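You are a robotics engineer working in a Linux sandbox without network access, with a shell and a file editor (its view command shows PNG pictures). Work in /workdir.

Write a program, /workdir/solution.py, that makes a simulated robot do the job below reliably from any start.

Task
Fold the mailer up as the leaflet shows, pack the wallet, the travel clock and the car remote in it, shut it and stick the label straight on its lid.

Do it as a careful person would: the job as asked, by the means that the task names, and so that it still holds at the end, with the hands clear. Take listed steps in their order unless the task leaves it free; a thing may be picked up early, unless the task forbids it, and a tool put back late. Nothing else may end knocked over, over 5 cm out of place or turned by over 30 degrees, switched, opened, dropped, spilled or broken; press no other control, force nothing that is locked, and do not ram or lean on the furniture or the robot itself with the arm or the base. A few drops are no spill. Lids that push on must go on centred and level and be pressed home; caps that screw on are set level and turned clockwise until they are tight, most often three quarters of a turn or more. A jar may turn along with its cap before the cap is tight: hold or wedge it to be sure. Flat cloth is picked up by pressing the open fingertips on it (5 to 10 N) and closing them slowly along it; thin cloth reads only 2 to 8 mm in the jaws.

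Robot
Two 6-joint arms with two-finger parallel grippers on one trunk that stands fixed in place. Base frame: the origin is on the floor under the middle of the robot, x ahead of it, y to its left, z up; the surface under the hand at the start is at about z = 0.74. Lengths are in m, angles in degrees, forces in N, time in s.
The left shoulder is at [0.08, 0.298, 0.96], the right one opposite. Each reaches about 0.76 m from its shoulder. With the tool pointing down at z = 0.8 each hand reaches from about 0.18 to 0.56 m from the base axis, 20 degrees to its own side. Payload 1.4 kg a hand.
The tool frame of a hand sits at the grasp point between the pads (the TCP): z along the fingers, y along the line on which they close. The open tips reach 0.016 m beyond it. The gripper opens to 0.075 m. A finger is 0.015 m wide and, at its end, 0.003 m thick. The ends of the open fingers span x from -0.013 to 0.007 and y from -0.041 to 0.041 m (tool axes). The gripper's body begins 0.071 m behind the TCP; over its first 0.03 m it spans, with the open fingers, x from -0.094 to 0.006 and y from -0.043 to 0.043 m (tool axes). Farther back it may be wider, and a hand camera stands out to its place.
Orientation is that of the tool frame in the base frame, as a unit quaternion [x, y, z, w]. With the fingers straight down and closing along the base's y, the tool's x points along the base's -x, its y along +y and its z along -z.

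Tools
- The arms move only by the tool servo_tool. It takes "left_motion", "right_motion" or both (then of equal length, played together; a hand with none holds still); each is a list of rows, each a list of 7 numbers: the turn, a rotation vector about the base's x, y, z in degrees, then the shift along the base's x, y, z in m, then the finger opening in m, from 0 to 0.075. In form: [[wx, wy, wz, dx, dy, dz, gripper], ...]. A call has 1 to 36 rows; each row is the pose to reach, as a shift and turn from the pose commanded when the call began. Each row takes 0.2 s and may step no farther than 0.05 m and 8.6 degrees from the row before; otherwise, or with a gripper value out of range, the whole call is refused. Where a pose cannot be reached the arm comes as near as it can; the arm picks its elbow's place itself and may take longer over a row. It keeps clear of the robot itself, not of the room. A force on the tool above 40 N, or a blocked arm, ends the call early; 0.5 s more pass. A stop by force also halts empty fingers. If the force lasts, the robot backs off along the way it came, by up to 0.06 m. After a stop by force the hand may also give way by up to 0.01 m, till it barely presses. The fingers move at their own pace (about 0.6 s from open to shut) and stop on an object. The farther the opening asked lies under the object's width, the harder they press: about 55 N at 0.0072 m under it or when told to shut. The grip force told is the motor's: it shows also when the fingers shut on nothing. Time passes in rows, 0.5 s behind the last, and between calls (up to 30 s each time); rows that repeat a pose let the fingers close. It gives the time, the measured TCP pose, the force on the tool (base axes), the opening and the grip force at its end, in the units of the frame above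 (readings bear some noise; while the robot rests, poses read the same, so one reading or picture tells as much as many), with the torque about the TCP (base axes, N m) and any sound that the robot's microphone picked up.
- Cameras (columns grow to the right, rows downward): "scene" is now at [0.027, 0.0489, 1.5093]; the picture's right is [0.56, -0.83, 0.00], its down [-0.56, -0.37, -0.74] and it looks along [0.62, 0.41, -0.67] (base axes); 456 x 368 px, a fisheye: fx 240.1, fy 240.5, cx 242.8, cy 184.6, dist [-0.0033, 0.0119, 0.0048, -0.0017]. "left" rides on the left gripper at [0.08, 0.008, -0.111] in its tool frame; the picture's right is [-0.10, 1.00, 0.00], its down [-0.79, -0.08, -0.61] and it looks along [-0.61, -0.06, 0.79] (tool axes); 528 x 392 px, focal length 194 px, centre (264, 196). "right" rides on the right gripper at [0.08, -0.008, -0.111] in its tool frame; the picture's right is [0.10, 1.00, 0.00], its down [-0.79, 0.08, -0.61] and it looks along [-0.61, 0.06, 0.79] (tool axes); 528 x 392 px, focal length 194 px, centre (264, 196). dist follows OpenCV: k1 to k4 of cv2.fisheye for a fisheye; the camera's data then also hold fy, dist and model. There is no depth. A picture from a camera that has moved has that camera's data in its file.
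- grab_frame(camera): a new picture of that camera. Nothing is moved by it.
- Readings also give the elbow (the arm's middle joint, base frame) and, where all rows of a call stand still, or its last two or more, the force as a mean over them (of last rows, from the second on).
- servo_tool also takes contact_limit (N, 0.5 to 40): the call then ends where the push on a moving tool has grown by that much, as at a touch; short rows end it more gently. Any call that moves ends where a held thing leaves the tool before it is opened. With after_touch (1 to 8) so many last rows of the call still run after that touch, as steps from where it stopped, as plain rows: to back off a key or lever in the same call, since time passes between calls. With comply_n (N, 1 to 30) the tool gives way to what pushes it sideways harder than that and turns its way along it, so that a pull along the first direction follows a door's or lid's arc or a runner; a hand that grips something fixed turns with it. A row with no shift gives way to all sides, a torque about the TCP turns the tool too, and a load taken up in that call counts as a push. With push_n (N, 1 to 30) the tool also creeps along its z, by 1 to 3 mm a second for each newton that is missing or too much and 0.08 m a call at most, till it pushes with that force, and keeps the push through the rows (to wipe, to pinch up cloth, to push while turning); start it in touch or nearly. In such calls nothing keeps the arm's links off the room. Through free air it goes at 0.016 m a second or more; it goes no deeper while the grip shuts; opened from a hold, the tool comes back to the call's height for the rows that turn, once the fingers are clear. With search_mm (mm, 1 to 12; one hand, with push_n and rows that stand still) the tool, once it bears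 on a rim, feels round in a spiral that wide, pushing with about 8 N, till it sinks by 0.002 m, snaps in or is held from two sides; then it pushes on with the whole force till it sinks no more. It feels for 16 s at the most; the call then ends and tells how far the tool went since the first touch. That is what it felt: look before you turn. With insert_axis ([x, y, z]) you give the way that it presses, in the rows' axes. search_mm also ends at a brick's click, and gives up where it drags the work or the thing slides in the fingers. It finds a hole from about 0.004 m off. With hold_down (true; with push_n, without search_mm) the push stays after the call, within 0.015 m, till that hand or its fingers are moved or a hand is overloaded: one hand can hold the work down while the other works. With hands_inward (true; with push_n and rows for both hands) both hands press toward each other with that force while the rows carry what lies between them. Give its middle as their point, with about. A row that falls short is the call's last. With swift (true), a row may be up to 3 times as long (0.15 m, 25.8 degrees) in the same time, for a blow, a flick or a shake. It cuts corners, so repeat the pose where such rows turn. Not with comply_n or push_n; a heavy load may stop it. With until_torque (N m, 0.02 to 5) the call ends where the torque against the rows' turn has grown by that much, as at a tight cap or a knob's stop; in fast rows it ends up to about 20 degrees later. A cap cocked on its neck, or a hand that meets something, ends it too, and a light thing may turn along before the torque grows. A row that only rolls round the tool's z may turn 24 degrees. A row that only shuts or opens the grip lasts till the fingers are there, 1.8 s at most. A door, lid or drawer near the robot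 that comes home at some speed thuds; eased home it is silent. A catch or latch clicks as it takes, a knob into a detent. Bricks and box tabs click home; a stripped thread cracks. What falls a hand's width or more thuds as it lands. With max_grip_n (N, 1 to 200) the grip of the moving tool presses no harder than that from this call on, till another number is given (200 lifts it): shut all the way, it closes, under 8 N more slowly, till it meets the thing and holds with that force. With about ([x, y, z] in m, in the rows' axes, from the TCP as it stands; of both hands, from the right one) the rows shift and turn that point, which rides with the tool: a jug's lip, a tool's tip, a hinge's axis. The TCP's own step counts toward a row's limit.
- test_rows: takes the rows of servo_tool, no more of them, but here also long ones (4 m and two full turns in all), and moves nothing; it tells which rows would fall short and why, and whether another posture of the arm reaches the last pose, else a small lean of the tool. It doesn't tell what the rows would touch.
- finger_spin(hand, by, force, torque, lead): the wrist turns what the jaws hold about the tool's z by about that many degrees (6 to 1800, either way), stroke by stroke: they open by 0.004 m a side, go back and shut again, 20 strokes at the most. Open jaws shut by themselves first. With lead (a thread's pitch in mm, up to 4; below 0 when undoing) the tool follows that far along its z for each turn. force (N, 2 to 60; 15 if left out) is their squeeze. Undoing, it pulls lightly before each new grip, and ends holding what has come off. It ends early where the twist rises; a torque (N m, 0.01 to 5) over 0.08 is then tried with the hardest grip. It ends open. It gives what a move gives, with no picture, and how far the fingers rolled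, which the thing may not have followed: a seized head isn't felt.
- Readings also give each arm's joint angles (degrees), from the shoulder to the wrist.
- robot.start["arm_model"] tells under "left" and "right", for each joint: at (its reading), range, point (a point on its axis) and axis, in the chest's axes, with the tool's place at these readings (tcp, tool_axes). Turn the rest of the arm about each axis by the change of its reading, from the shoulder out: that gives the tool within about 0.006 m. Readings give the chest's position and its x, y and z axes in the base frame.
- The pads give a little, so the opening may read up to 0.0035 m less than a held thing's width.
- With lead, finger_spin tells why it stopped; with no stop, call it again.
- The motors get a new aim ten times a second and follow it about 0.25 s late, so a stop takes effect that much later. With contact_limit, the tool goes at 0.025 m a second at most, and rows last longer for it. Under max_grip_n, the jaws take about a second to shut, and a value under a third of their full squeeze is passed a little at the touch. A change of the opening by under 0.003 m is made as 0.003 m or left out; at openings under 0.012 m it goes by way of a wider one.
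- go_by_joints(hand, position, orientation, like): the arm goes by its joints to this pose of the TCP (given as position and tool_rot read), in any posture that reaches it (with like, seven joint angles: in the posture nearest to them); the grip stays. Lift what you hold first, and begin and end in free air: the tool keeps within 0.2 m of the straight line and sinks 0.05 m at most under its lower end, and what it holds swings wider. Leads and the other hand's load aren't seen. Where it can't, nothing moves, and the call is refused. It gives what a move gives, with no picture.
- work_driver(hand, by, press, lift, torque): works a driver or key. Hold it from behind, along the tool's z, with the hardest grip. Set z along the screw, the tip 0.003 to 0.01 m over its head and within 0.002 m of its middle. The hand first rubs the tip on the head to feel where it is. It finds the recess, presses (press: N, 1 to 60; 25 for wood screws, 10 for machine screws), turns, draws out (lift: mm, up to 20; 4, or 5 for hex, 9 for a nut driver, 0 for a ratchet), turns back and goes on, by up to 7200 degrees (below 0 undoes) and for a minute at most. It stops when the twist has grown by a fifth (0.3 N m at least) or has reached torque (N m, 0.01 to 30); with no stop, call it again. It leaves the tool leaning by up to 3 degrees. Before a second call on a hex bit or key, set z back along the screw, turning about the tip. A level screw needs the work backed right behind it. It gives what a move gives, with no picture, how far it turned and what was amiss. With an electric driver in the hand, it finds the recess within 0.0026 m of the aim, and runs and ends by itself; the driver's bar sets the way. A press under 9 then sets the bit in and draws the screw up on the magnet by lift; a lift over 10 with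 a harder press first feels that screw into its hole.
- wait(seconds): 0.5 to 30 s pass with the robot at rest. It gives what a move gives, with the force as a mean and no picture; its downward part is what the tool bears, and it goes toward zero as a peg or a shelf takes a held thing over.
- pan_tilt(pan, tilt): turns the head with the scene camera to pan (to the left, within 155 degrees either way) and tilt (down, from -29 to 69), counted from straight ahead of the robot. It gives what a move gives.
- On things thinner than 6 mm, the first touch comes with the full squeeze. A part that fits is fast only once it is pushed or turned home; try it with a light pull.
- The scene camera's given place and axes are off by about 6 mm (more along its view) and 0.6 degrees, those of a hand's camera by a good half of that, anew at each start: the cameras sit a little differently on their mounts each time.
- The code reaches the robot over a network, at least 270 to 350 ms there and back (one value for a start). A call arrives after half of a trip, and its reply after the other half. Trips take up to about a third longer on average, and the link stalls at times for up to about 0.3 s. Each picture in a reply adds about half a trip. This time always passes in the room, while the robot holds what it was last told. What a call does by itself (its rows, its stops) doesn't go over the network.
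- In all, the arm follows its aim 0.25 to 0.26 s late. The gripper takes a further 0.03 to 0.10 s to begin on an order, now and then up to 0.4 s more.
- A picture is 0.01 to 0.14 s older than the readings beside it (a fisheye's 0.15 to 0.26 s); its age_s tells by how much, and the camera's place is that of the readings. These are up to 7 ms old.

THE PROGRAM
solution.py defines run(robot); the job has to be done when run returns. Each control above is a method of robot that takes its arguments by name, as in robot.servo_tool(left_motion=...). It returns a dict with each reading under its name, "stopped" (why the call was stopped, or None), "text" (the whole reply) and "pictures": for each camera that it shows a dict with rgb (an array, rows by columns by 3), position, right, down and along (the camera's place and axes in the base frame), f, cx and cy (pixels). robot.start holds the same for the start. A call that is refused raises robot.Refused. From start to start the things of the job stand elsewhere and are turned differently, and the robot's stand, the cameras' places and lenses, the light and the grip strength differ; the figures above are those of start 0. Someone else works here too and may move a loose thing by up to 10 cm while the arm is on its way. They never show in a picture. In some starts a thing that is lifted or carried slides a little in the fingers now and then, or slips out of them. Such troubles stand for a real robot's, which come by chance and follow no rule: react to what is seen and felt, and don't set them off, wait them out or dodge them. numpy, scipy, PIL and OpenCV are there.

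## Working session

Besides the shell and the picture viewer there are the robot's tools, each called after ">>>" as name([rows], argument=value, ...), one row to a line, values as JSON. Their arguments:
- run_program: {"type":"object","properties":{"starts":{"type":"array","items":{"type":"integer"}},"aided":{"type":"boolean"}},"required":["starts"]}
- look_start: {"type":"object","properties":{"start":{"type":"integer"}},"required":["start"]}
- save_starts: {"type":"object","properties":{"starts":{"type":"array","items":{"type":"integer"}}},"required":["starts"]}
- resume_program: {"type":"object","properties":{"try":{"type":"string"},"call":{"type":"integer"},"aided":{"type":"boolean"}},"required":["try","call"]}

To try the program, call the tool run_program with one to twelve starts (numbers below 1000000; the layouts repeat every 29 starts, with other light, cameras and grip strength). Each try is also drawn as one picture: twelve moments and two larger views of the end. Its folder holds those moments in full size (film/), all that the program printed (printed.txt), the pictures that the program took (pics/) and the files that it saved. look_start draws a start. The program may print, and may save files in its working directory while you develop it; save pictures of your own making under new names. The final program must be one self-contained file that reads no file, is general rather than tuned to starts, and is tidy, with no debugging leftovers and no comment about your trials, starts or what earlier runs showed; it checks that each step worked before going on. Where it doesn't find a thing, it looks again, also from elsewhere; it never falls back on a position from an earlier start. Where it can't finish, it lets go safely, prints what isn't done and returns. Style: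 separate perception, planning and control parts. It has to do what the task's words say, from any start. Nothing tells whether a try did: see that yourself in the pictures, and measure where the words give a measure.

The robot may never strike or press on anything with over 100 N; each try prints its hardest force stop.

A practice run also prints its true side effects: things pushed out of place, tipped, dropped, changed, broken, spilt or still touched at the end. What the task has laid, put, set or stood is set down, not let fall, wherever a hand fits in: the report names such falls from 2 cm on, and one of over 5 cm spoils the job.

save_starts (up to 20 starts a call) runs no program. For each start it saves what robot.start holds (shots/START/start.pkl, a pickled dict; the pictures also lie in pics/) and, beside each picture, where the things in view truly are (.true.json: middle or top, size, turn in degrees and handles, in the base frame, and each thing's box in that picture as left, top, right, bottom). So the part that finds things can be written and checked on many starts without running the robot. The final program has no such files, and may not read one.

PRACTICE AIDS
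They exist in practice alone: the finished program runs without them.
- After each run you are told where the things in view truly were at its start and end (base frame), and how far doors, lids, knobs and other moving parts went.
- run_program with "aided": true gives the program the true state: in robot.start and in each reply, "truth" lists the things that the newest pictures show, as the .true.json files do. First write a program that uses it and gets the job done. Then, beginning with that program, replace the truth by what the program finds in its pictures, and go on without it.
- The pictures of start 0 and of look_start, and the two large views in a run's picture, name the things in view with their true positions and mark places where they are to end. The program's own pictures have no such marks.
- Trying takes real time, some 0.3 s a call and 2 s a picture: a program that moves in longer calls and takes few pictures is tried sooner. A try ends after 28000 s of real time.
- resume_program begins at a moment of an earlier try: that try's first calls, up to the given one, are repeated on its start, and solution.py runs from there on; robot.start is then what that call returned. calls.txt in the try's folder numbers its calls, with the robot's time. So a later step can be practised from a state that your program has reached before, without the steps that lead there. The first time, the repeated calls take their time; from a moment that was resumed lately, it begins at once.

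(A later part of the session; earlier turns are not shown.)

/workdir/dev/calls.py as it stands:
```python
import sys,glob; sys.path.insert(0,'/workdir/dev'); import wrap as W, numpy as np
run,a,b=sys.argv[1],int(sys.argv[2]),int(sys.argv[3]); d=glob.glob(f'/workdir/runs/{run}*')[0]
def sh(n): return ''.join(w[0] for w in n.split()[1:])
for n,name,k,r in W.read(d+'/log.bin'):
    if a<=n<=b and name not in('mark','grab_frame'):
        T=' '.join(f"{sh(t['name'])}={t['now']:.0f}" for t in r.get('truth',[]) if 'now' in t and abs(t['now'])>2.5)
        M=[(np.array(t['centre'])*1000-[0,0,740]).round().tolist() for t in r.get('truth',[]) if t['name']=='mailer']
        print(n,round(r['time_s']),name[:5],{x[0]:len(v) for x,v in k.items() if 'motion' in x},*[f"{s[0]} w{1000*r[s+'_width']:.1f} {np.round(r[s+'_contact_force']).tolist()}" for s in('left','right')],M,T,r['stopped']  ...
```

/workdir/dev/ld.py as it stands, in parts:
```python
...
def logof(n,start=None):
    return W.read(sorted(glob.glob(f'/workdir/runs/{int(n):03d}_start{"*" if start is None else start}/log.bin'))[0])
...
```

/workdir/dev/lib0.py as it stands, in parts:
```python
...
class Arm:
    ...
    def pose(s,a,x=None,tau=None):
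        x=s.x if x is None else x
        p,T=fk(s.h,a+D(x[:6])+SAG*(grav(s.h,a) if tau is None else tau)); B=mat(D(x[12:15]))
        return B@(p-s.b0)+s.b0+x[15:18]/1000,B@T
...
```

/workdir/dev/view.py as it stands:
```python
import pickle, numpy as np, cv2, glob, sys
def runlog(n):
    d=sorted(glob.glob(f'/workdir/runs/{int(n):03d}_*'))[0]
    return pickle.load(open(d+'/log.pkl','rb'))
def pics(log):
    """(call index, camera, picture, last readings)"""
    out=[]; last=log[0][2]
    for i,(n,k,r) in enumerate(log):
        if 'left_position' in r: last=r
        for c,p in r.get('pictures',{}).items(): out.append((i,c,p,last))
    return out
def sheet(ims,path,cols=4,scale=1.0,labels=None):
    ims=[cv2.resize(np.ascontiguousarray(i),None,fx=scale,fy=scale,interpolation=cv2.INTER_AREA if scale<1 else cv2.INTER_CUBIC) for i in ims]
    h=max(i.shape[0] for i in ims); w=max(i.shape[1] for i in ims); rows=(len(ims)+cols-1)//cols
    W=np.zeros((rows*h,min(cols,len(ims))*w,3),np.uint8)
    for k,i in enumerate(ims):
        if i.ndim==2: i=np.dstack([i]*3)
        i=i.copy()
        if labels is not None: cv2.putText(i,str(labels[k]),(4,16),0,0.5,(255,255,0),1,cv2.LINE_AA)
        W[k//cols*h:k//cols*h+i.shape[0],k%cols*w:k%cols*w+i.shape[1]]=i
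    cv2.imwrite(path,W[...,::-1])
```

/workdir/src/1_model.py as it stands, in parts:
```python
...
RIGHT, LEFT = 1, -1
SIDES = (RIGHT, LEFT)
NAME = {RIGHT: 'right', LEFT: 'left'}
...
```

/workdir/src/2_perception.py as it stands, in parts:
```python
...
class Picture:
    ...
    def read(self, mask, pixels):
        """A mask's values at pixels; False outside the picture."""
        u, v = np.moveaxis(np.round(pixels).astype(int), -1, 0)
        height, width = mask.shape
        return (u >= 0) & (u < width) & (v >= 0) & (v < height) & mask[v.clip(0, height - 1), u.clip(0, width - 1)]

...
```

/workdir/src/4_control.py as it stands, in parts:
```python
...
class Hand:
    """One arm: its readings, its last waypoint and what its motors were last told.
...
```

```bash
cd /workdir; python dev/calls.py 118_start7 256 268 | cut -c1-220; cat > dev/k2.py <<'E'
from ld import *
for run,start in ((118,7),(118,17),(118,19),(118,12),(117,20),(118,1),(115,0)):
    log=logof(run,start); H={s:Hand(s) for s in SIDES}; sent={}
    for i,n,k,r in log:
        if n=='mark' or 'left_position' not in r: continue
        prev={s:getattr(h,'pose',None) for s,h in H.items()}
        for h in H.values(): h.read(r)
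        if n=='servo_tool' and k.get('max_grip_n',200)<100:
            s=RIGHT if 'right_motion' in k else LEFT; m=np.array(k[NAME[s]+'_motion'])
            print(start,i,NAME[s],len(m),'last row',m[-1,:3].round(),(1000*m[-1,3:]).round(),'at',H[s].pose[1].round(),'F',r[NAME[s]+'_contact_force'],'w',H[s].width,r.get('heard',''),(r['stopped'] or '')[:50])
E
python dev/k2.py
```

```text
256 698 servo {'r': 12} l w2.0 [-1.0, 0.0, 14.0] r w20.4 [2.0, 0.0, -1.0] [[378.0, 132.0, 2.0]] fw=90 riw=51 bw=79 l=6 rfe=85 
257 706 servo {'r': 36} l w2.0 [0.0, 0.0, 14.0] r w53.2 [-0.0, -1.0, -1.0] [[378.0, 132.0, 1.0]] riw=78 fw=90 row=71 rfe=88 rbe=84 bw=79 
258 714 servo {'r': 36} l w2.0 [-0.0, -0.0, 14.0] r w22.0 [-2.0, 0.0, 3.0] [[378.0, 133.0, 1.0]] riw=128 row=90 rbe=90 rfe=90 fw=90 bw=79 l=6 
259 717 servo {'r': 7} l w2.0 [0.0, -1.0, 14.0] r w22.0 [-1.0, 1.0, 8.0] [[378.0, 133.0, 1.0]] riw=125 row=90 rbe=90 rfe=90 fw=90 bw=79 
260 723 servo {'r': 27} l w2.0 [0.0, 0.0, 15.0] r w8.8 [-3.0, 0.0, 28.0] [[378.0, 133.0, 1.0]] row=90 riw=118 rbe=90 rfe=90 fw=90 bw=79 
261 726 servo {'r': 13} l w2.0 [-0.0, -1.0, 13.0] r w14.0 [-3.0, 0.0, 27.0] [[378.0, 133.0, 1.0]] row=90 riw=104 rbe=89 rfe=89 fw=90 bw=79 
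262 734 servo {'r': 34} l w2.0 [-0.0, 0.0, 15.0] r w12.0 [-1.0, 4.0, 29.0] [[378.0, 133.0, 2.0]] row=90 riw=106 rbe=89 rfe=89 fw=90 bw=79 
263 738 servo {'r': 13} l w2.0 [-1.0, -0.0, 14.0] r w15.2 [-3.0, -0.0, 28.0] [[378.0, 133.0, 1.0]] riw=106 row=90 rbe=89 rfe=89 fw=90 bw=79 
264 746 servo {'r': 36} l w2.0 [-0.0, -0.0, 14.0] r w8.8 [-2.0, 1.0, 34.0] [[378.0, 133.0, 1.0]] row=90 riw=109 rbe=90 rfe=90 fw=90 bw=79 
265 748 servo {'r': 1} l w2.0 [-1.0, -1.0, 14.0] r w8.8 [-1.0, 1.0, 33.0] [[378.0, 133.0, 1.0]] row=90 riw=109 rbe=90 rfe=90 fw=90 bw=79 
266 751 servo {'r': 13} l w2.0 [-1.0, -1.0, 14.0] r w13.6 [-2.0, 2.0, 32.0] [[379.0, 133.0, 2.0]] riw=108 row=90 rbe=89 rfe=89 fw=90 bw=79 
267 758 servo {'r': 36} l w2.0 [-0.0, 2.0, 0.0] r w8.8 [-1.0, -1.0, 4.0] [[379.0, 133.0, 2.0]] row=90 riw=108 rbe=90 rfe=90 fw=90 bw=79 stopped in row 30 (right hand): the arm was blocked; the commanded pose is now the m
268 762 servo {'r': 13} l w2.0 [-0.0, -1.0, 2.0] r w23.2 [3.0, 3.0, -1.0] [[376.0, 131.0, 2.0]] rfe=89 riw=98 fw=90 row=88 rbe=89 bw=79 
7 260 right 27 last row [-10.  11.   1.] [-52. -55. -64.   0.] at [394.  50.  30.] F [-3.0, 0.3, 28.3] w 8.8  
7 261 right 13 last row [0. 0. 0.] [ 0.  0.  0. 14.] at [394.  52.  30.] F [-3.0, 0.4, 26.9] w 14.0  
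7 262 right 34 last row [-2.  2.  0.] [-9. -9. -8.  0.] at [393.  52.  29.] F [-1.1, 3.7, 28.6] w 12.0  
7 263 right 13 last row [0. 0. 0.] [ 0.  0.  0. 14.] at [393.  53.  29.] F [-2.7, -0.1, 28.4] w 15.2  
7 264 right 36 last row [-2.  2.  0.] [ -9. -10.  -7.   0.] at [392.  50.  28.] F [-1.8, 1.0, 33.6] w 8.8  
7 265 right 1 last row [0. 0. 0.] [0. 0. 0. 0.] at [392.  50.  28.] F [-1.2, 0.7, 32.9] w 8.8  
7 266 right 13 last row [0. 0. 0.] [ 0.  0.  0. 14.] at [392.  52.  28.] F [-2.2, 2.0, 32.4] w 13.6  
7 267 right 36 last row [-1.  1.  0.] [-3. -3. -2.  0.] at [401.  54.  44.] F [-0.7, -0.8, 3.6] w 8.8  stopped in row 30 (right hand): the arm was blocke
7 287 right 27 last row [-10.  11.   1.] [-51. -55. -64.   0.] at [389.  52.  28.] F [-2.3, -1.7, 28.6] w 13.2  
7 288 right 13 last row [0. 0. 0.] [ 0.  0.  0. 14.] at [389.  51.  29.] F [-2.0, -1.1, 28.0] w 14.4  
7 289 right 34 last row [-2.  2.  0.] [-9. -9. -8.  0.] at [389.  50.  28.] F [-1.7, 0.0, 30.8] w 8.4  
7 290 right 13 last row [0. 0. 0.] [ 0.  0.  0. 14.] at [389.  52.  28.] F [-0.8, 0.5, 30.7] w 13.6  
7 291 right 36 last row [-2.  2.  0.] [ -9. -10.  -7.   0.] at [398.  56.  43.] F [-1.8, -1.8, 6.4] w 10.8  stopped in row 28 (right hand): the arm was blocke
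7 314 right 27 last row [-11.  11.   1.] [-51. -55. -64.   0.] at [389.  53.  28.] F [-2.3, -2.1, 29.6] w 13.6  
7 315 right 13 last row [0. 0. 0.] [ 0.  0.  0. 14.] at [388.  55.  28.] F [-2.9, -1.9, 29.2] w 17.2  
7 316 right 34 last row [-2.  2.  0.] [-9. -9. -8.  0.] at [388.  55.  28.] F [0.3, 0.1, 30.5] w 16.400000000000002  
7 317 right 13 last row [0. 0. 0.] [ 0.  0.  0. 14.] at [388.  55.  28.] F [-1.4, -0.5, 31.1] w 16.400000000000002  
7 318 right 36 last row [-2.  2.  0.] [ -9. -10.  -7.   0.] at [396.  59.  43.] F [-0.1, -2.3, 5.8] w 14.4  stopped in row 28 (right hand): the arm was blocke
7 363 right 27 last row [-11.  11.   1.] [-51. -55. -64.   0.] at [388.  56.  28.] F [-3.5, -3.4, 29.0] w 16.8  
7 364 right 13 last row [0. 0. 0.] [ 0.  0.  0. 14.] at [388.  56.  28.] F [-2.8, -3.9, 27.9] w 16.400000000000002  
7 365 right 34 last row [-2.  2.  0.] [-9. -9. -8.  0.] at [387.  56.  28.] F [-1.2, -1.2, 30.4] w 14.4  
7 366 right 13 last row [0. 0. 0.] [ 0.  0.  0. 14.] at [387.  56.  28.] F [0.2, -0.3, 31.4] w 14.4  
7 367 right 36 last row [-2.  2.  0.] [ -9. -10.  -7.   0.] at [396.  59.  42.] F [-0.9, -1.3, 8.1] w 12.0  stopped in row 29 (right hand): the arm was blocke
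7 390 right 27 last row [-11.  11.   1.] [-51. -55. -64.   0.] at [388.  56.  28.] F [-1.2, -0.7, 28.3] w 17.2  
7 391 right 13 last row [0. 0. 0.] [ 0.  0.  0. 14.] at [388.  56.  28.] F [-1.0, 1.3, 29.3] w 17.2  
7 392 right 34 last row [-2.  2.  0.] [-9. -9. -8.  0.] at [387.  56.  27.] F [-1.9, -2.5, 30.5] w 16.8  
7 393 right 13 last row [0. 0. 0.] [ 0.  0.  0. 14.] at [388.  56.  27.] F [-3.5, -1.8, 32.0] w 16.8  
7 394 right 36 last row [-2.  2.  0.] [ -9. -10.  -8.   0.] at [396.  60.  43.] F [-0.2, -0.6, 7.2] w 14.0  stopped in row 28 (right hand): the arm was blocke
7 417 right 27 last row [-11.  11.   1.] [-51. -55. -64.   0.] at [388.  57.  28.] F [-1.5, -0.8, 28.6] w 17.6  
7 418 right 13 last row [0. 0. 0.] [ 0.  0.  0. 14.] at [388.  57.  28.] F [-1.4, -1.3, 27.8] w 17.6  
7 419 right 34 last row [-2.  2.  0.] [-9. -9. -8.  0.] at [387.  57.  27.] F [-1.2, -1.3, 31.8] w 17.6  
7 420 right 13 last row [0. 0. 0.] [ 0.  0.  0. 14.] at [388.  57.  27.] F [-2.2, -0.7, 31.4] w 17.6  
7 421 right 36 last row [-2.  2.  0.] [ -9. -10.  -8.   0.] at [396.  61.  43.] F [-0.9, -1.3, 7.4] w 16.0  stopped in row 29 (right hand): the arm was blocke
17 261 right 27 last row [-10.  11.   1.] [-54. -51. -63.   0.] at [409.  23.  37.] F [-1.5, 2.5, 26.8] w 8.6  
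17 262 right 13 last row [0. 0. 0.] [ 0.  0.  0. 14.] at [409.  25.  37.] F [-3.1, 2.0, 27.1] w 13.4  
17 263 right 34 last row [-2.  2.  0.] [-9. -9. -8.  0.] at [408.  24.  35.] F [-0.9, 1.2, 27.6] w 9.0  
17 264 right 13 last row [0. 0. 0.] [ 0.  0.  0. 14.] at [408.  25.  34.] F [-0.4, 2.0, 27.1] w 14.1  
17 265 right 36 last row [-2.  2.  0.] [-9. -9. -7.  0.] at [408.  24.  33.] F [-0.8, 3.0, 29.6] w 9.2 click 
17 266 right 1 last row [0. 0. 0.] [0. 0. 0. 0.] at [408.  24.  33.] F [-0.7, 2.5, 29.1] w 9.2  
17 328 left 27 last row [ 8. 12. -1.] [-59.  44. -53.   0.] at [411.  51.  28.] F [-2.2, 0.3, 28.3] w 8.6  
17 329 left 13 last row [0. 0. 0.] [ 0.  0.  0. 14.] at [411.  49.  26.] F [-0.8, -1.0, 26.7] w 13.4 click 
19 241 right 27 last row [-9. 11.  1.] [-55. -48. -56.   0.] at [400. -10.  31.] F [-0.8, 0.9, 30.4] w 8.6  
19 242 right 13 last row [0. 0. 0.] [ 0.  0.  0. 14.] at [400.  -8.  31.] F [-2.0, 0.6, 29.1] w 13.700000000000001  
19 243 right 34 last row [-1.  2.  0.] [-9. -8. -7.  0.] at [401. -10.  30.] F [-1.6, 1.7, 30.4] w 9.1  
19 244 right 13 last row [0. 0. 0.] [ 0.  0.  0. 14.] at [400.  -8.  30.] F [-2.3, 0.5, 29.3] w 13.899999999999999  
19 245 right 36 last row [-1.  2.  0.] [-9. -8. -6.  0.] at [400. -10.  28.] F [-3.9, -0.5, 31.0] w 9.4 click 
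19 246 right 1 last row [0. 0. 0.] [0. 0. 0. 0.] at [400. -10.  28.] F [-2.3, -0.3, 32.0] w 9.4  
19 309 left 27 last row [ 8. 12. -1.] [-60.  40. -48.   0.] at [408.  88.  26.] F [-3.5, 2.6, 30.5] w 10.3  
19 310 left 13 last row [0. 0. 0.] [ 0.  0.  0. 14.] at [408.  87.  26.] F [-3.9, 0.7, 28.4] w 14.4  
19 311 left 34 last row [ 1.  2. -0.] [-10.   7.  -6.   0.] at [408.  88.  26.] F [-2.2, 1.1, 33.8] w 10.1  
19 312 left 13 last row [0. 0. 0.] [ 0.  0.  0. 14.] at [408.  87.  26.] F [-2.7, 0.0, 33.7] w 13.899999999999999  
19 313 left 36 last row [ 1.  2. -0.] [-10.   7.  -5.   0.] at [408.  89.  24.] F [-3.4, 0.4, 35.1] w 9.1 click 
19 314 left 1 last row [0. 0. 0.] [0. 0. 0. 0.] at [408.  89.  24.] F [-3.3, 0.1, 34.6] w 9.1  
12 283 right 27 last row [-9. 12.  1.] [-58. -49. -55.   0.] at [407. -17.  24.] F [-2.6, 0.8, 28.1] w 9.2  
12 284 right 13 last row [0. 0. 0.] [ 0.  0.  0. 14.] at [406. -15.  24.] F [-2.9, 0.1, 27.9] w 13.899999999999999 click 
12 348 left 27 last row [ 8. 12. -1.] [-60.  39. -47.   0.] at [404.  86.  26.] F [-2.6, -1.1, 27.8] w 9.2  
12 349 left 13 last row [0. 0. 0.] [ 0.  0.  0. 14.] at [403.  84.  25.] F [-2.0, -0.9, 26.6] w 13.899999999999999 click 
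20 286 right 27 last row [-6. 13.  1.] [-60. -30. -43.   0.] at [ 403. -139.   29.] F [-2.4, -1.3, 27.8] w 11.5  
20 287 right 13 last row [0. 0. 0.] [ 0.  0.  0. 14.] at [ 404. -138.   29.] F [-1.9, 0.6, 27.8] w 14.6  
20 288 right 34 last row [-1.  2.  0.] [-10.  -5.  -5.   0.] at [ 403. -140.   28.] F [-0.9, 0.2, 29.4] w 9.299999999999999  
20 289 right 13 last row [0. 0. 0.] [ 0.  0.  0. 14.] at [ 403. -138.   28.] F [-1.0, 0.3, 27.2] w 14.3 click 
20 356 left 27 last row [ 8. 12. -1.] [-57.  39. -49.   0.] at [404.  78.  34.] F [-2.7, -0.4, 27.7] w 9.0  
20 357 left 13 last row [0. 0. 0.] [ 0.  0.  0. 14.] at [404.  76.  34.] F [-2.9, -1.3, 27.9] w 13.899999999999999  
20 358 left 34 last row [ 1.  2. -0.] [-10.   7.  -6.   0.] at [404.  76.  33.] F [-0.7, -2.5, 30.4] w 12.4  
20 359 left 13 last row [0. 0. 0.] [ 0.  0.  0. 14.] at [404.  76.  34.] F [-2.9, 0.5, 29.0] w 13.299999999999999  
20 360 left 36 last row [ 1.  2. -0.] [-10.   7.  -5.   0.] at [404.  77.  31.] F [-3.4, -0.9, 30.7] w 9.299999999999999 click 
20 361 left 1 last row [0. 0. 0.] [0. 0. 0. 0.] at [404.  77.  31.] F [-2.2, -2.1, 31.0] w 9.299999999999999  
1 277 right 27 last row [-7. 12.  1.] [-60. -38. -46.   0.] at [402. -98.  27.] F [-2.4, -1.5, 28.4] w 8.6  
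1 278 right 13 last row [0. 0. 0.] [ 0.  0.  0. 14.] at [402. -96.  27.] F [-3.2, 0.8, 28.2] w 13.700000000000001  
1 279 right 34 last row [-1.  2.  0.] [-10.  -6.  -5.   0.] at [401. -98.  26.] F [-1.1, -0.2, 29.9] w 9.0  
1 280 right 13 last row [0. 0. 0.] [ 0.  0.  0. 14.] at [401. -96.  26.] F [-1.6, 0.8, 29.2] w 13.700000000000001 click 
1 343 left 27 last row [ 8. 12. -1.] [-58.  43. -48.   0.] at [399.  68.  24.] F [-2.5, -0.1, 29.7] w 9.4 click 
0 258 right 27 last row [-10.  11.   1.] [-51. -52. -59.   0.] at [386.  27.  28.] F [-0.8, 0.0, 25.9] w 9.299999999999999  
0 259 right 13 last row [0. 0. 0.] [ 0.  0.  0. 14.] at [386.  29.  29.] F [-2.0, 1.4, 26.4] w 14.3 click 
0 315 left 27 last row [ 6. 13. -1.] [-61.  33. -45.   0.] at [407. 127.  28.] F [-1.6, -1.3, 26.8] w 9.299999999999999 click 
```

```bash
cd /workdir; python dev/calls.py 118_start15 418 432 | cut -c1-120; grep -n "grab" runs/118_start15/calls.txt | sed -n '1,4p;150,215p' | grep scene | tail -22 | cut -c1-100; cat dev/multi.py
```

```text
419 1123 servo {'r': 19} l w75.1 [-2.0, -1.0, 0.0] r w75.1 [0.0, -0.0, -0.0] [[425.0, 33.0, 1.0]] lwt=91 low=90 liw=89 l
420 1128 servo {'l': 20} l w75.1 [1.0, 1.0, 0.0] r w75.1 [0.0, 0.0, -0.0] [[425.0, 33.0, 1.0]]  
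422 1129 pan_t {} l w75.1 [1.0, 0.0, -0.0] r w75.1 [1.0, 1.0, -1.0] [[425.0, 33.0, 1.0]]  
423 1131 wait {} l w75.1 [1.0, 0.0, 0.0] r w75.1 [0.0, -0.0, -0.0] [[425.0, 33.0, 1.0]]  
425 1133 pan_t {} l w75.1 [0.0, 1.0, 1.0] r w75.1 [1.0, 0.0, 0.0] [[425.0, 33.0, 1.0]]  
426 1134 wait {} l w75.1 [1.0, 1.0, 1.0] r w75.1 [0.0, -1.0, 0.0] [[425.0, 33.0, 1.0]]  
428 1137 pan_t {} l w75.1 [1.0, 0.0, 1.0] r w75.1 [0.0, -0.0, -1.0] [[425.0, 33.0, 1.0]]  
429 1138 wait {} l w75.1 [-0.0, 1.0, -0.0] r w75.1 [0.0, -0.0, 0.0] [[425.0, 33.0, 1.0]]  
431 1140 pan_t {} l w75.1 [1.0, 1.0, -0.0] r w75.1 [1.0, 0.0, -1.0] [[425.0, 33.0, 1.0]]  
432 1141 wait {} l w75.1 [1.0, 0.0, 0.0] r w75.1 [1.0, 0.0, 0.0] [[425.0, 33.0, 1.0]]  
import sys,glob; sys.path.insert(0,'/workdir/dev'); import wrap as W, numpy as np, cv2
# multi.py scale crop cols RUN:call[,call] ...
sc=float(sys.argv[1]); crop=eval(sys.argv[2]); cols=int(sys.argv[3]); ims=[]
for a in sys.argv[4:]:
    run,calls=a.split(':'); calls=[int(c) for c in calls.split(',')]; d=glob.glob(f'/workdir/runs/{run}')[0]
    for n,name,k,r in W.read(d+'/log.bin'):
        if n in calls and name=='grab_frame':
            for cam,p in r['pictures'].items():
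                im=np.array(p['rgb']) if not isinstance(p['rgb'],(bytes,str)) else None
                if crop: im=im[crop[1]:crop[3],crop[0]:crop[2]]
                im=cv2.resize(im,None,fx=sc,fy=sc,interpolation=cv2.INTER_CUBIC); cv2.putText(im,f'{run[-7:]} {n}',(3,12),0,0.45,(255,255,0),1); ims.append(im)
h,w=max(i.shape[0] for i in ims),max(i.shape[1] for i in ims); rows=-(-len(ims)//cols); S=np.zeros((rows*h,cols*w,3),np.uint8)
for i,im in enumerate(ims): S[i//cols*h:i//cols*h+im.shape[0],i%cols*w:i%cols*w+im.shape[1]]=im
cv2.imwrite('/workdir/v/a.png',S[...,::-1]); print(S.shape)
```

```bash
cd /workdir; python dev/multi.py 1.5 None 2 118_start15:421,424,427,430
```

```text
(1104, 1368, 3)
```

View /workdir/v/a.png

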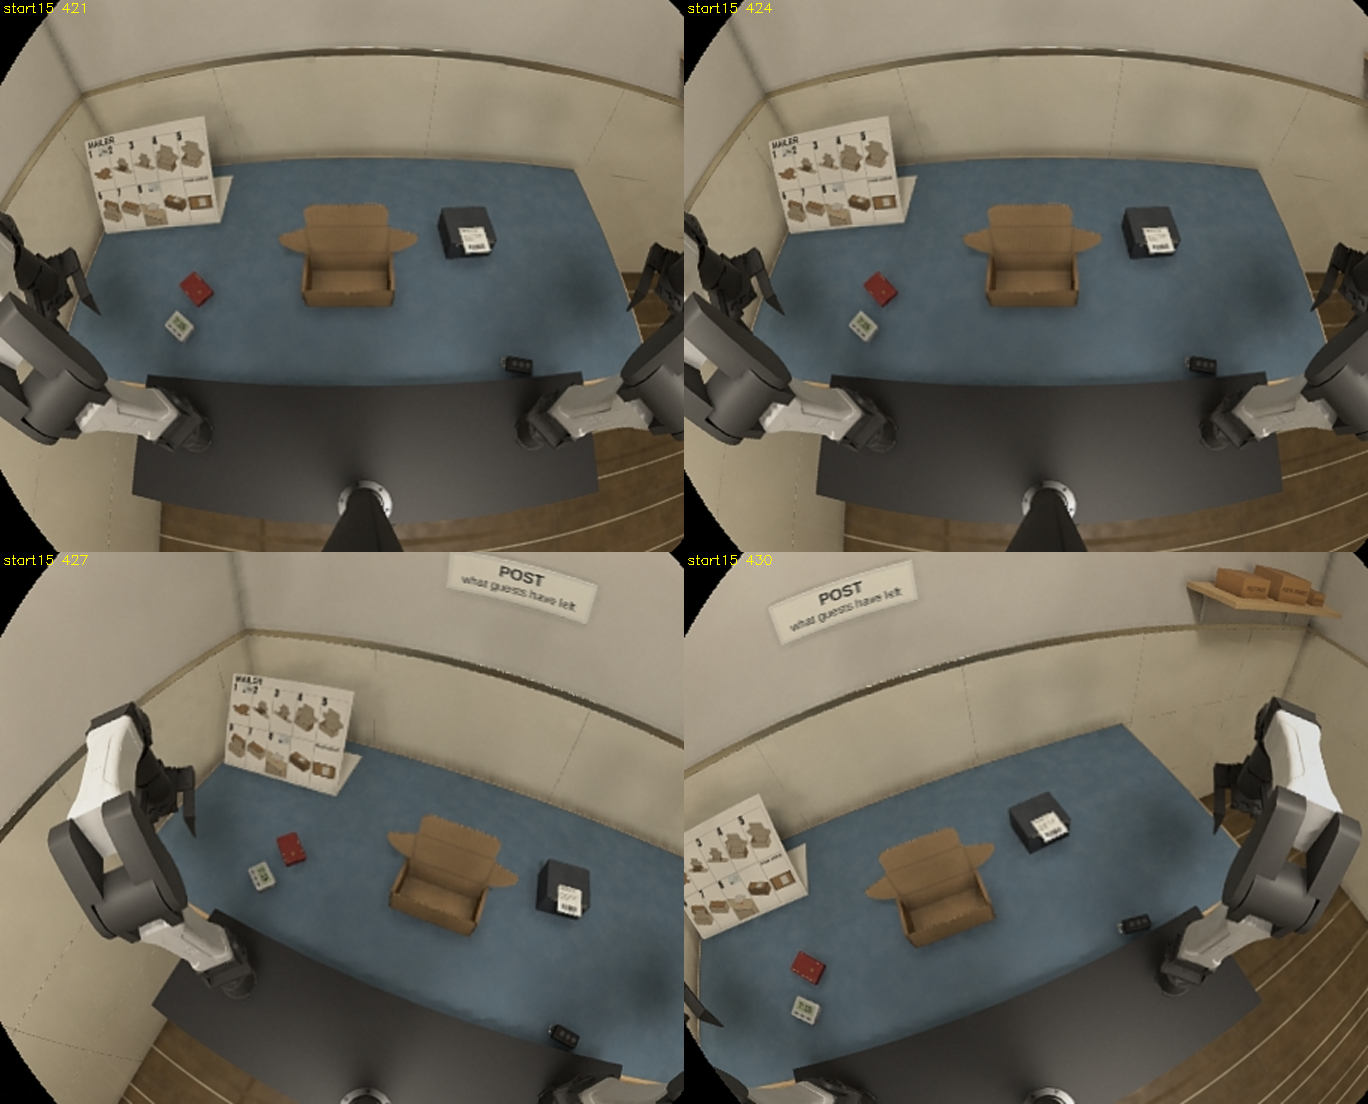

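```bash
cd /workdir; wc -l src/*.py; cat src/1_model.py
```

```text
   342 src/1_model.py
   459 src/2_perception.py
   785 src/3_planning.py
   248 src/4_control.py
   500 src/5_job.py
  2334 total
"""Folds the mailer, packs the wallet, the clock and the remote in it, shuts it and sticks the label on its lid.

Lengths are in mm, angles in degrees and forces in N. The world frame is the base frame raised to the table top, and
a pose on the table is (x, y, yaw). The mailer's own frame lies under the middle of its base, with x along its length
to the right and y toward the lid.

The parts of this file: models, perception, planning, control and the job itself.
"""
import contextlib
import copy
import itertools
import re
from collections import namedtuple
from functools import partial

import cv2
import numpy as np
from scipy.ndimage import map_coordinates
from scipy.sparse.csgraph import dijkstra
from scipy.spatial.distance import cdist
from scipy.spatial.transform import Rotation

X, Y, Z = 0, 1, 2
RIGHT, LEFT = 1, -1
SIDES = (RIGHT, LEFT)
NAME = {RIGHT: 'right', LEFT: 'left'}
TABLE_TOP = np.array([0., 0., 740.])


class Trouble(Exception):
    """A step did not work."""


# ======================================================================================================================
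# Models
# ======================================================================================================================

def rot(axis, angle):
    """Rotation matrices about a coordinate axis."""
    cos, sin = cs(angle)
    i, j = (axis + 1) % 3, (axis + 2) % 3
    R = np.zeros(np.shape(angle) + (3, 3))
    R[..., axis, axis] = 1
    R[..., i, i] = R[..., j, j] = cos
    R[..., j, i], R[..., i, j] = sin, -sin
    return R


def cs(angle):
    return np.array([np.cos(np.radians(angle)), np.sin(np.radians(angle))])


def bearing(x, y):
    return np.degrees(np.arctan2(y, x))


def wrap(angle, period=360):
    return (angle + period / 2) % period - period / 2


def ramp(x, xs, ys):
    return float(np.interp(x, xs, ys))


def unit(v):
    return v / (np.linalg.norm(v, axis=-1, keepdims=True) + 1e-12)


def rotation(vector):
    return Rotation.from_rotvec(np.radians(vector)).as_matrix()


def turn_between(start, end):
    """The rotation vector that takes one set of axes to another."""
    return np.degrees(Rotation.from_matrix(end @ np.swapaxes(start, -1, -2)).as_rotvec())


def apply(R, v):
    return (R @ np.asarray(v, float)[..., None])[..., 0]


def frame(pose):
    """Axes and origin of poses on the table."""
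    pose = np.asarray(pose, float)
    return rot(Z, pose[..., 2]), pose * [1, 1, 0]


def to_world(pose, points):
    R, t = frame(pose)
    return np.asarray(points, float) @ np.swapaxes(R, -1, -2) + (t if t.ndim == 1 else t[..., None, :])


def to_local(pose, points):
    R, t = frame(pose)
    return (np.asarray(points, float) - t) @ R


class Arm:
    """One arm's kinematics. The errors are the joints' offsets and the camera's and the shoulder's turn and shift."""

    JOINTS = (((0, 0, 0), Z), ((20, 0, 0), Y), ((0, 0, 264), Y), ((-60, 0, 245), Y), ((0, 0, 74), X), ((0, 0, 0), Z))
    TOOL = np.array([44.3, 0, 166.2])
    LOW, HIGH = np.array([-148, -88, 14, -88, -88, -118]), np.array([148, 118, 175, 88, 88, 118])
    WEIGHTS = 9.81 * np.array([1.47, 0.98, 0.47, 0.4, 0.7])
    SAG = np.array([0, 0.05, 0.05, 0.48, 1.1, 1.1])            # degrees per N m, beyond the motors' readings
    GIVE = SAG + np.degrees(1 / np.array([80, 80, 80, 16, 11.5, 11]))
    CAMERA_TURN = {LEFT: (-28.47, -31.35, 91.76), RIGHT: (-30.6, -27.71, 81.09)}

    # The body as spheres (x, y, z, radius): of one finger, of the hand and of the links by their number.
    FINGER = np.array([(0, 1, 9, 8), (-6, 2, -3, 11), (-2, 4, -20, 12), (-19, 4, -20, 13), (-2, 7, -38, 14),
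                       (-22, 7, -38, 14), (-42, 7, -41, 14), (-4, 12, -53, 16), (-30, 12, -53, 16),
                       (-58, 12, -53, 16), (-84, 12, -54, 15)], float)
    HAND = np.array([(x, y, -73, 19) for x in (-80, -55, -30, -5) for y in (-28, 0, 28)]
                    + [(-44, 0, z, 31) for z in (-100, -125, -150, -175)] + [(-82, 0, -96, 18), (83, 0, -116, 24)]
                    + [(x, 0, -116, 10) for x in (0, 16, 32, 48)], float)
    LINKS = {1: np.array([(0, 0, z, 45) for z in range(44, 265, 55)], float),
             2: np.array([(-60, 0, z, 36) for z in range(0, 246, 35)], float),
             3: np.array([(0, -15, 0, 38), (0, 15, 0, 38), (-35, 0, 30, 28), (-35, 0, 74, 32), (-58, 0, 74, 32),
                          (-80, 0, 74, 32)], float)}

    def __init__(self, side, errors=np.zeros(18)):
        self.offsets = errors[:6]
        self.camera_axes = rotation(errors[6:9]) @ rotation(self.CAMERA_TURN[side])
        self.camera_place = [80, -8 * side, -111] + errors[9:12]
        self.base_axes = rotation(errors[12:15])
        self.base = [60, -300 * side, 220] + errors[15:]

    def links(self, q):
        """Axes and origin of each link, and last of the tool."""
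        R, p, links = self.base_axes, self.base + np.zeros(q.shape[:-1] + (3,)), []
        for j, (offset, axis) in enumerate(self.JOINTS):
            p = p + apply(R, offset)
            R = R @ rot(axis, q[..., j])
            links.append((R, p))
        return links + [(R, p + apply(R, self.TOOL))]

    def tool(self, q):
        return self.links(q)[-1]

    def camera(self, q):
        R, p = self.tool(q)
        return R @ self.camera_axes, p + apply(R, self.camera_place)

    def solve(self, R, p):
        """Joint angles for poses of the tool, or for the nearest ones where they are too far."""
        wrist = (p - apply(R, self.TOOL) - self.base) @ self.base_axes
        swing = bearing(wrist[..., 0], wrist[..., 1])
        M = rot(Z, -swing) @ self.base_axes.T @ R
        pitch = bearing(M[..., 2, 2], M[..., 0, 2]) % 360
        ahead = np.hypot(wrist[..., 0], wrist[..., 1]) - 20 - 74 * cs(pitch)[1]
        up = wrist[..., 2] - 74 * cs(pitch)[0]
        upper, fore = 264, np.hypot(60, 245)
        span = np.minimum(np.hypot(ahead, up), upper + fore - 1)
        bend = np.degrees(np.arccos(np.clip((span ** 2 - upper ** 2 - fore ** 2) / (2 * upper * fore), -1, 1)))
        shoulder = bearing(up, ahead) - bearing(upper + fore * cs(bend)[0], fore * cs(bend)[1])
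        elbow = bend + bearing(245, 60)
        side_bend = -np.degrees(np.arcsin(np.clip(M[..., 1, 2], -1, 1)))
        roll = bearing(M[..., 1, 1], M[..., 1, 0])
        return np.stack([swing, shoulder, elbow, pitch - shoulder - elbow, side_bend, roll], -1)

    def slack(self, q):
        """How far the joints are from their ends, and the arm from full stretch at 3 mm to the degree."""
        reserve = 516 * (1 - cs((q[..., 2] - bearing(245, 60)) / 2)[0]) - 2
        return np.minimum(np.minimum(q - self.LOW, self.HIGH - q).min(-1), reserve / 3)

    def torques(self, links, point, force, torque=0):
        """The joints' torques (N m) that go with a force at a point of the last link, and a torque on it."""
        return np.stack([((np.cross(point - p, force) / 1000 + torque) * R[..., axis]).sum(-1)
                         for (R, p), (_, axis) in zip(links, self.JOINTS)], -1)

    def sag(self, q):
        """How far the arm's weight bends the links."""
        links = self.links(q)
        p = [origin for _, origin in links]
        middles = [(p[1] + p[2]) / 2, (p[2] + p[3]) / 2, (p[3] + p[4]) / 2, p[4], p[4] + apply(links[5][0], (5, 0, 80))]
        return self.SAG * sum(self.torques(links, middle, (0, 0, -weight)) * (np.arange(6) <= j + 1)
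                              for j, (middle, weight) in enumerate(zip(middles, self.WEIGHTS)))

    def from_motors(self, motors):
        return motors + self.offsets + self.sag(motors)

    def to_motors(self, q):
        return q - self.offsets - self.sag(q - self.offsets)

    def spheres(self, q, grip, load=np.zeros((0, 4))):
        """Middles and radii of the spheres that cover the arm and what it holds."""
        links = self.links(q)
        finger = self.FINGER + [0, grip / 2, 0, 0]
        groups = [(links[j], balls) for j, balls in self.LINKS.items()]
        groups.append((links[-1], np.vstack([self.HAND, finger, finger * [1, -1, 1, 1], load])))
        middles = [balls[:, :3] @ np.swapaxes(R, -1, -2) + p[..., None, :] for (R, p), balls in groups]
        return np.concatenate(middles, -2), np.concatenate([balls[:, 3] for _, balls in groups])

    def own_room(self, middles, radii):
        """How far the hand keeps from its own upper arm and shoulder, given the arm's spheres."""
        upper, first = len(self.LINKS[1]), sum(map(len, self.LINKS.values()))
        hand = middles[..., first:, :]
        to_upper = (np.linalg.norm(hand[..., None, :] - middles[..., None, :upper, :], axis=-1) - radii[:upper]).min(-1)
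        to_shoulder = np.linalg.norm(hand - self.base + [0, 0, 10], axis=-1) - 64
        return (np.minimum(to_upper, to_shoulder) - radii[first:] - 4).min(-1)


class Solid:
    """A convex prism with points along its edges. A shape is a list of (solid, axes, origin)."""

    def __init__(self, outline, bottom, top, spacing=5):
        count = len(outline)
        self.outline = np.array(outline, float)
        self.corners = np.array([(x, y, z) for z in (top, bottom) for x, y in outline], float)
        low, high = self.corners.min(0), self.corners.max(0)
        self.middle, self.half = (low + high) / 2, (high - low) / 2
        ends = [(base + i, base + (i + 1) % count) for base in (0, count) for i in range(count)]
        ends += [(i, i + count) for i in range(count) if top - bottom > 2 * spacing]
        self.starts, finishes = self.corners[np.array(ends).T]
        self.tangents = unit(finishes - self.starts)
        counts = (np.linalg.norm(finishes - self.starts, axis=1) / spacing).astype(int)
        self.edge_of = np.repeat(np.arange(len(ends)), counts)
        along = np.concatenate([(np.arange(n) + 0.5) / max(n, 1) for n in counts])[:, None]
        self.points = self.starts[self.edge_of] * (1 - along) + finishes[self.edge_of] * along

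    def distance(self, points):
        """Signed distance of points in the solid's frame from the box around it."""
        beyond = np.abs(points - self.middle) - self.half
        return np.linalg.norm(np.maximum(beyond, 0), axis=-1) + np.minimum(beyond.max(-1), 0)


def rectangle(x0, x1, y0, y1):
    return [(x0, y0), (x1, y0), (x1, y1), (x0, y1)]


def block(width, length, height, bottom=0, spacing=5):
    return Solid(rectangle(-width / 2, width / 2, -length / 2, length / 2), bottom, bottom + height, spacing)


def moved(shape, R, t):
    return [(solid, R @ axes, R @ origin + t) for solid, axes, origin in shape]


def alone(solid, axes=np.eye(3), origin=(0, 0, 0)):
    return [(solid, axes, np.array(origin, float))]


def corners_of(shape):
    return np.concatenate([solid.corners @ R.T + t for solid, R, t in shape])


def edge_points(shape, every):
    return np.concatenate([solid.points[::every] @ R.T + t for solid, R, t in shape])


Panel = namedtuple('Panel', 'parent hinge axis sense solid')
BOARD = 3


def part(side, name):
    return f'{NAME[side]} {name}'


def mailer_panels():
    """The panels of the flat blank, each after the one on which it hinges."""
    def panel(parent, hinge, axis, sense, outline):
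        return Panel(parent, np.array([*hinge, BOARD / 2]), axis, sense, Solid(outline, 0, BOARD))

    tuck = [(83, 215), (83, 260), (77, 274.5), (63, 280.5)]
    ear = np.array([(95, 52.5), (140.6, 57), (140.6, 102.5), (115.6, 117.2), (95, 118.7)])
    wing = np.array([(87, 123), (110, 128.2), (130.3, 142.2), (149.6, 163.5), (149.6, 186.9), (87, 209)])
    inner = np.array([(176, -46.6), (246.2, -43.6), (246.2, 43.6), (176, 46.6)])
    panels = {'base': panel(None, (0, 0), X, 0, rectangle(-98, 98, -49, 49)),
              'front': panel('base', (0, -49), X, -1, rectangle(-95, 95, -120.7, -49)),
              'back': panel('base', (0, 49), X, 1, rectangle(-95, 95, 49, 120)),
              'lid': panel('back', (0, 120), X, 1, rectangle(-87, 87, 120, 215)),
              'tuck': panel('lid', (0, 215), X, 1, tuck + [(-x, y) for x, y in tuck[::-1]])}
    for side in SIDES:
        for name, parent, x, outline in (('front ear', 'front', 95, ear * [1, -1]),
                                         ('back ear', 'back', 95, ear),
                                         ('wing', 'lid', 87, wing),
                                         ('outer', 'base', 98, np.array(rectangle(98, 170, -50.9, 50.9))),
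                                         ('top', part(side, 'outer'), 170, np.array(rectangle(170, 176, -47, 47))),
                                         ('inner', part(side, 'top'), 176, inner)):
            panels[part(side, name)] = panel(parent, (side * x, 0), Y, -side, outline * [side, 1])
    return panels


PANELS = mailer_panels()


def panel_frames(folds):
    frames = {'base': (np.eye(3), np.zeros(3))}
    for name, panel in PANELS.items():
        if panel.parent:
            R, t = frames[panel.parent]
            fold = rot(panel.axis, panel.sense * folds.get(name, 0))
            frames[name] = R @ fold, R @ (panel.hinge - fold @ panel.hinge) + t
    return frames


def mailer_shape(folds):
    return [(PANELS[name].solid, R, t) for name, (R, t) in panel_frames(folds).items()]


ITEM_SIZES = {'remote': (34, 68, 16), 'clock': (50, 72, 16), 'wallet': (56, 92, 16)}
FEEDER_HEIGHT = 75
SHAPES = {**{name: alone(block(*size, spacing=3)) for name, size in ITEM_SIZES.items()},
          'feeder': alone(block(120, 118, FEEDER_HEIGHT), origin=(0, 48, 0)),
          'label': alone(block(62, 70, 0.3, FEEDER_HEIGHT, spacing=2))}
OPENING = alone(block(170, 84, 1, 72))
TRUNK = alone(Solid(rectangle(-150, 164, -450, 450), 55, 152, 500)) + alone(block(70, 70, 700, 150, 500))


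class World:
    """What is known of the things: the table's outline, their poses and the mailer's folds."""

    def __init__(self):
        self.table = np.array(rectangle(150, 900, -750, 750), float)
        self.leaflet = []
        self.poses = {}
        self.folds = {name: 0. for name in PANELS if name != 'base'}
        self.loose = set()                  # the folds that are creased and free to spring

    def shape(self, name, pose=None):
        shape = mailer_shape(self.folds) if name == 'mailer' else SHAPES[name]
        return moved(shape, *frame(self.poses[name] if pose is None else pose))

    def shapes(self, names, but):
        return sum((self.shape(name) for name in names if name in self.poses and name not in but), [])

    def furniture(self, but=()):
        """What is to stay untouched: the trunk, the room beyond the table's far sides, the feeder and the leaflet."""
        (_, right), (far, left) = self.table.min(0), self.table.max(0)
        wall = block(2000, 2000, 1000, spacing=2000)
        walls = [(wall, np.eye(3), np.array([x, y, 0.])) for x, y in ((far + 1020, 0), (0, left + 1020), (0, right - 1020))]
        return TRUNK + walls + self.leaflet + self.shapes(('feeder', 'label'), but)

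    def obstacles(self, but=()):
        return self.furniture() + self.shapes(('mailer', *ITEM_SIZES), but)

    def inside_table(self, points):
        """How far points lie within the table's outline."""
        along = unit(np.roll(self.table, -1, 0) - self.table)
        inward = along[:, ::-1] * [-1, 1]
        inward *= np.sign(((self.table.mean(0) - self.table) * inward).sum(1))[:, None]
        return (np.asarray(points)[..., :2] @ inward.T - (self.table * inward).sum(1)).min(-1)
```

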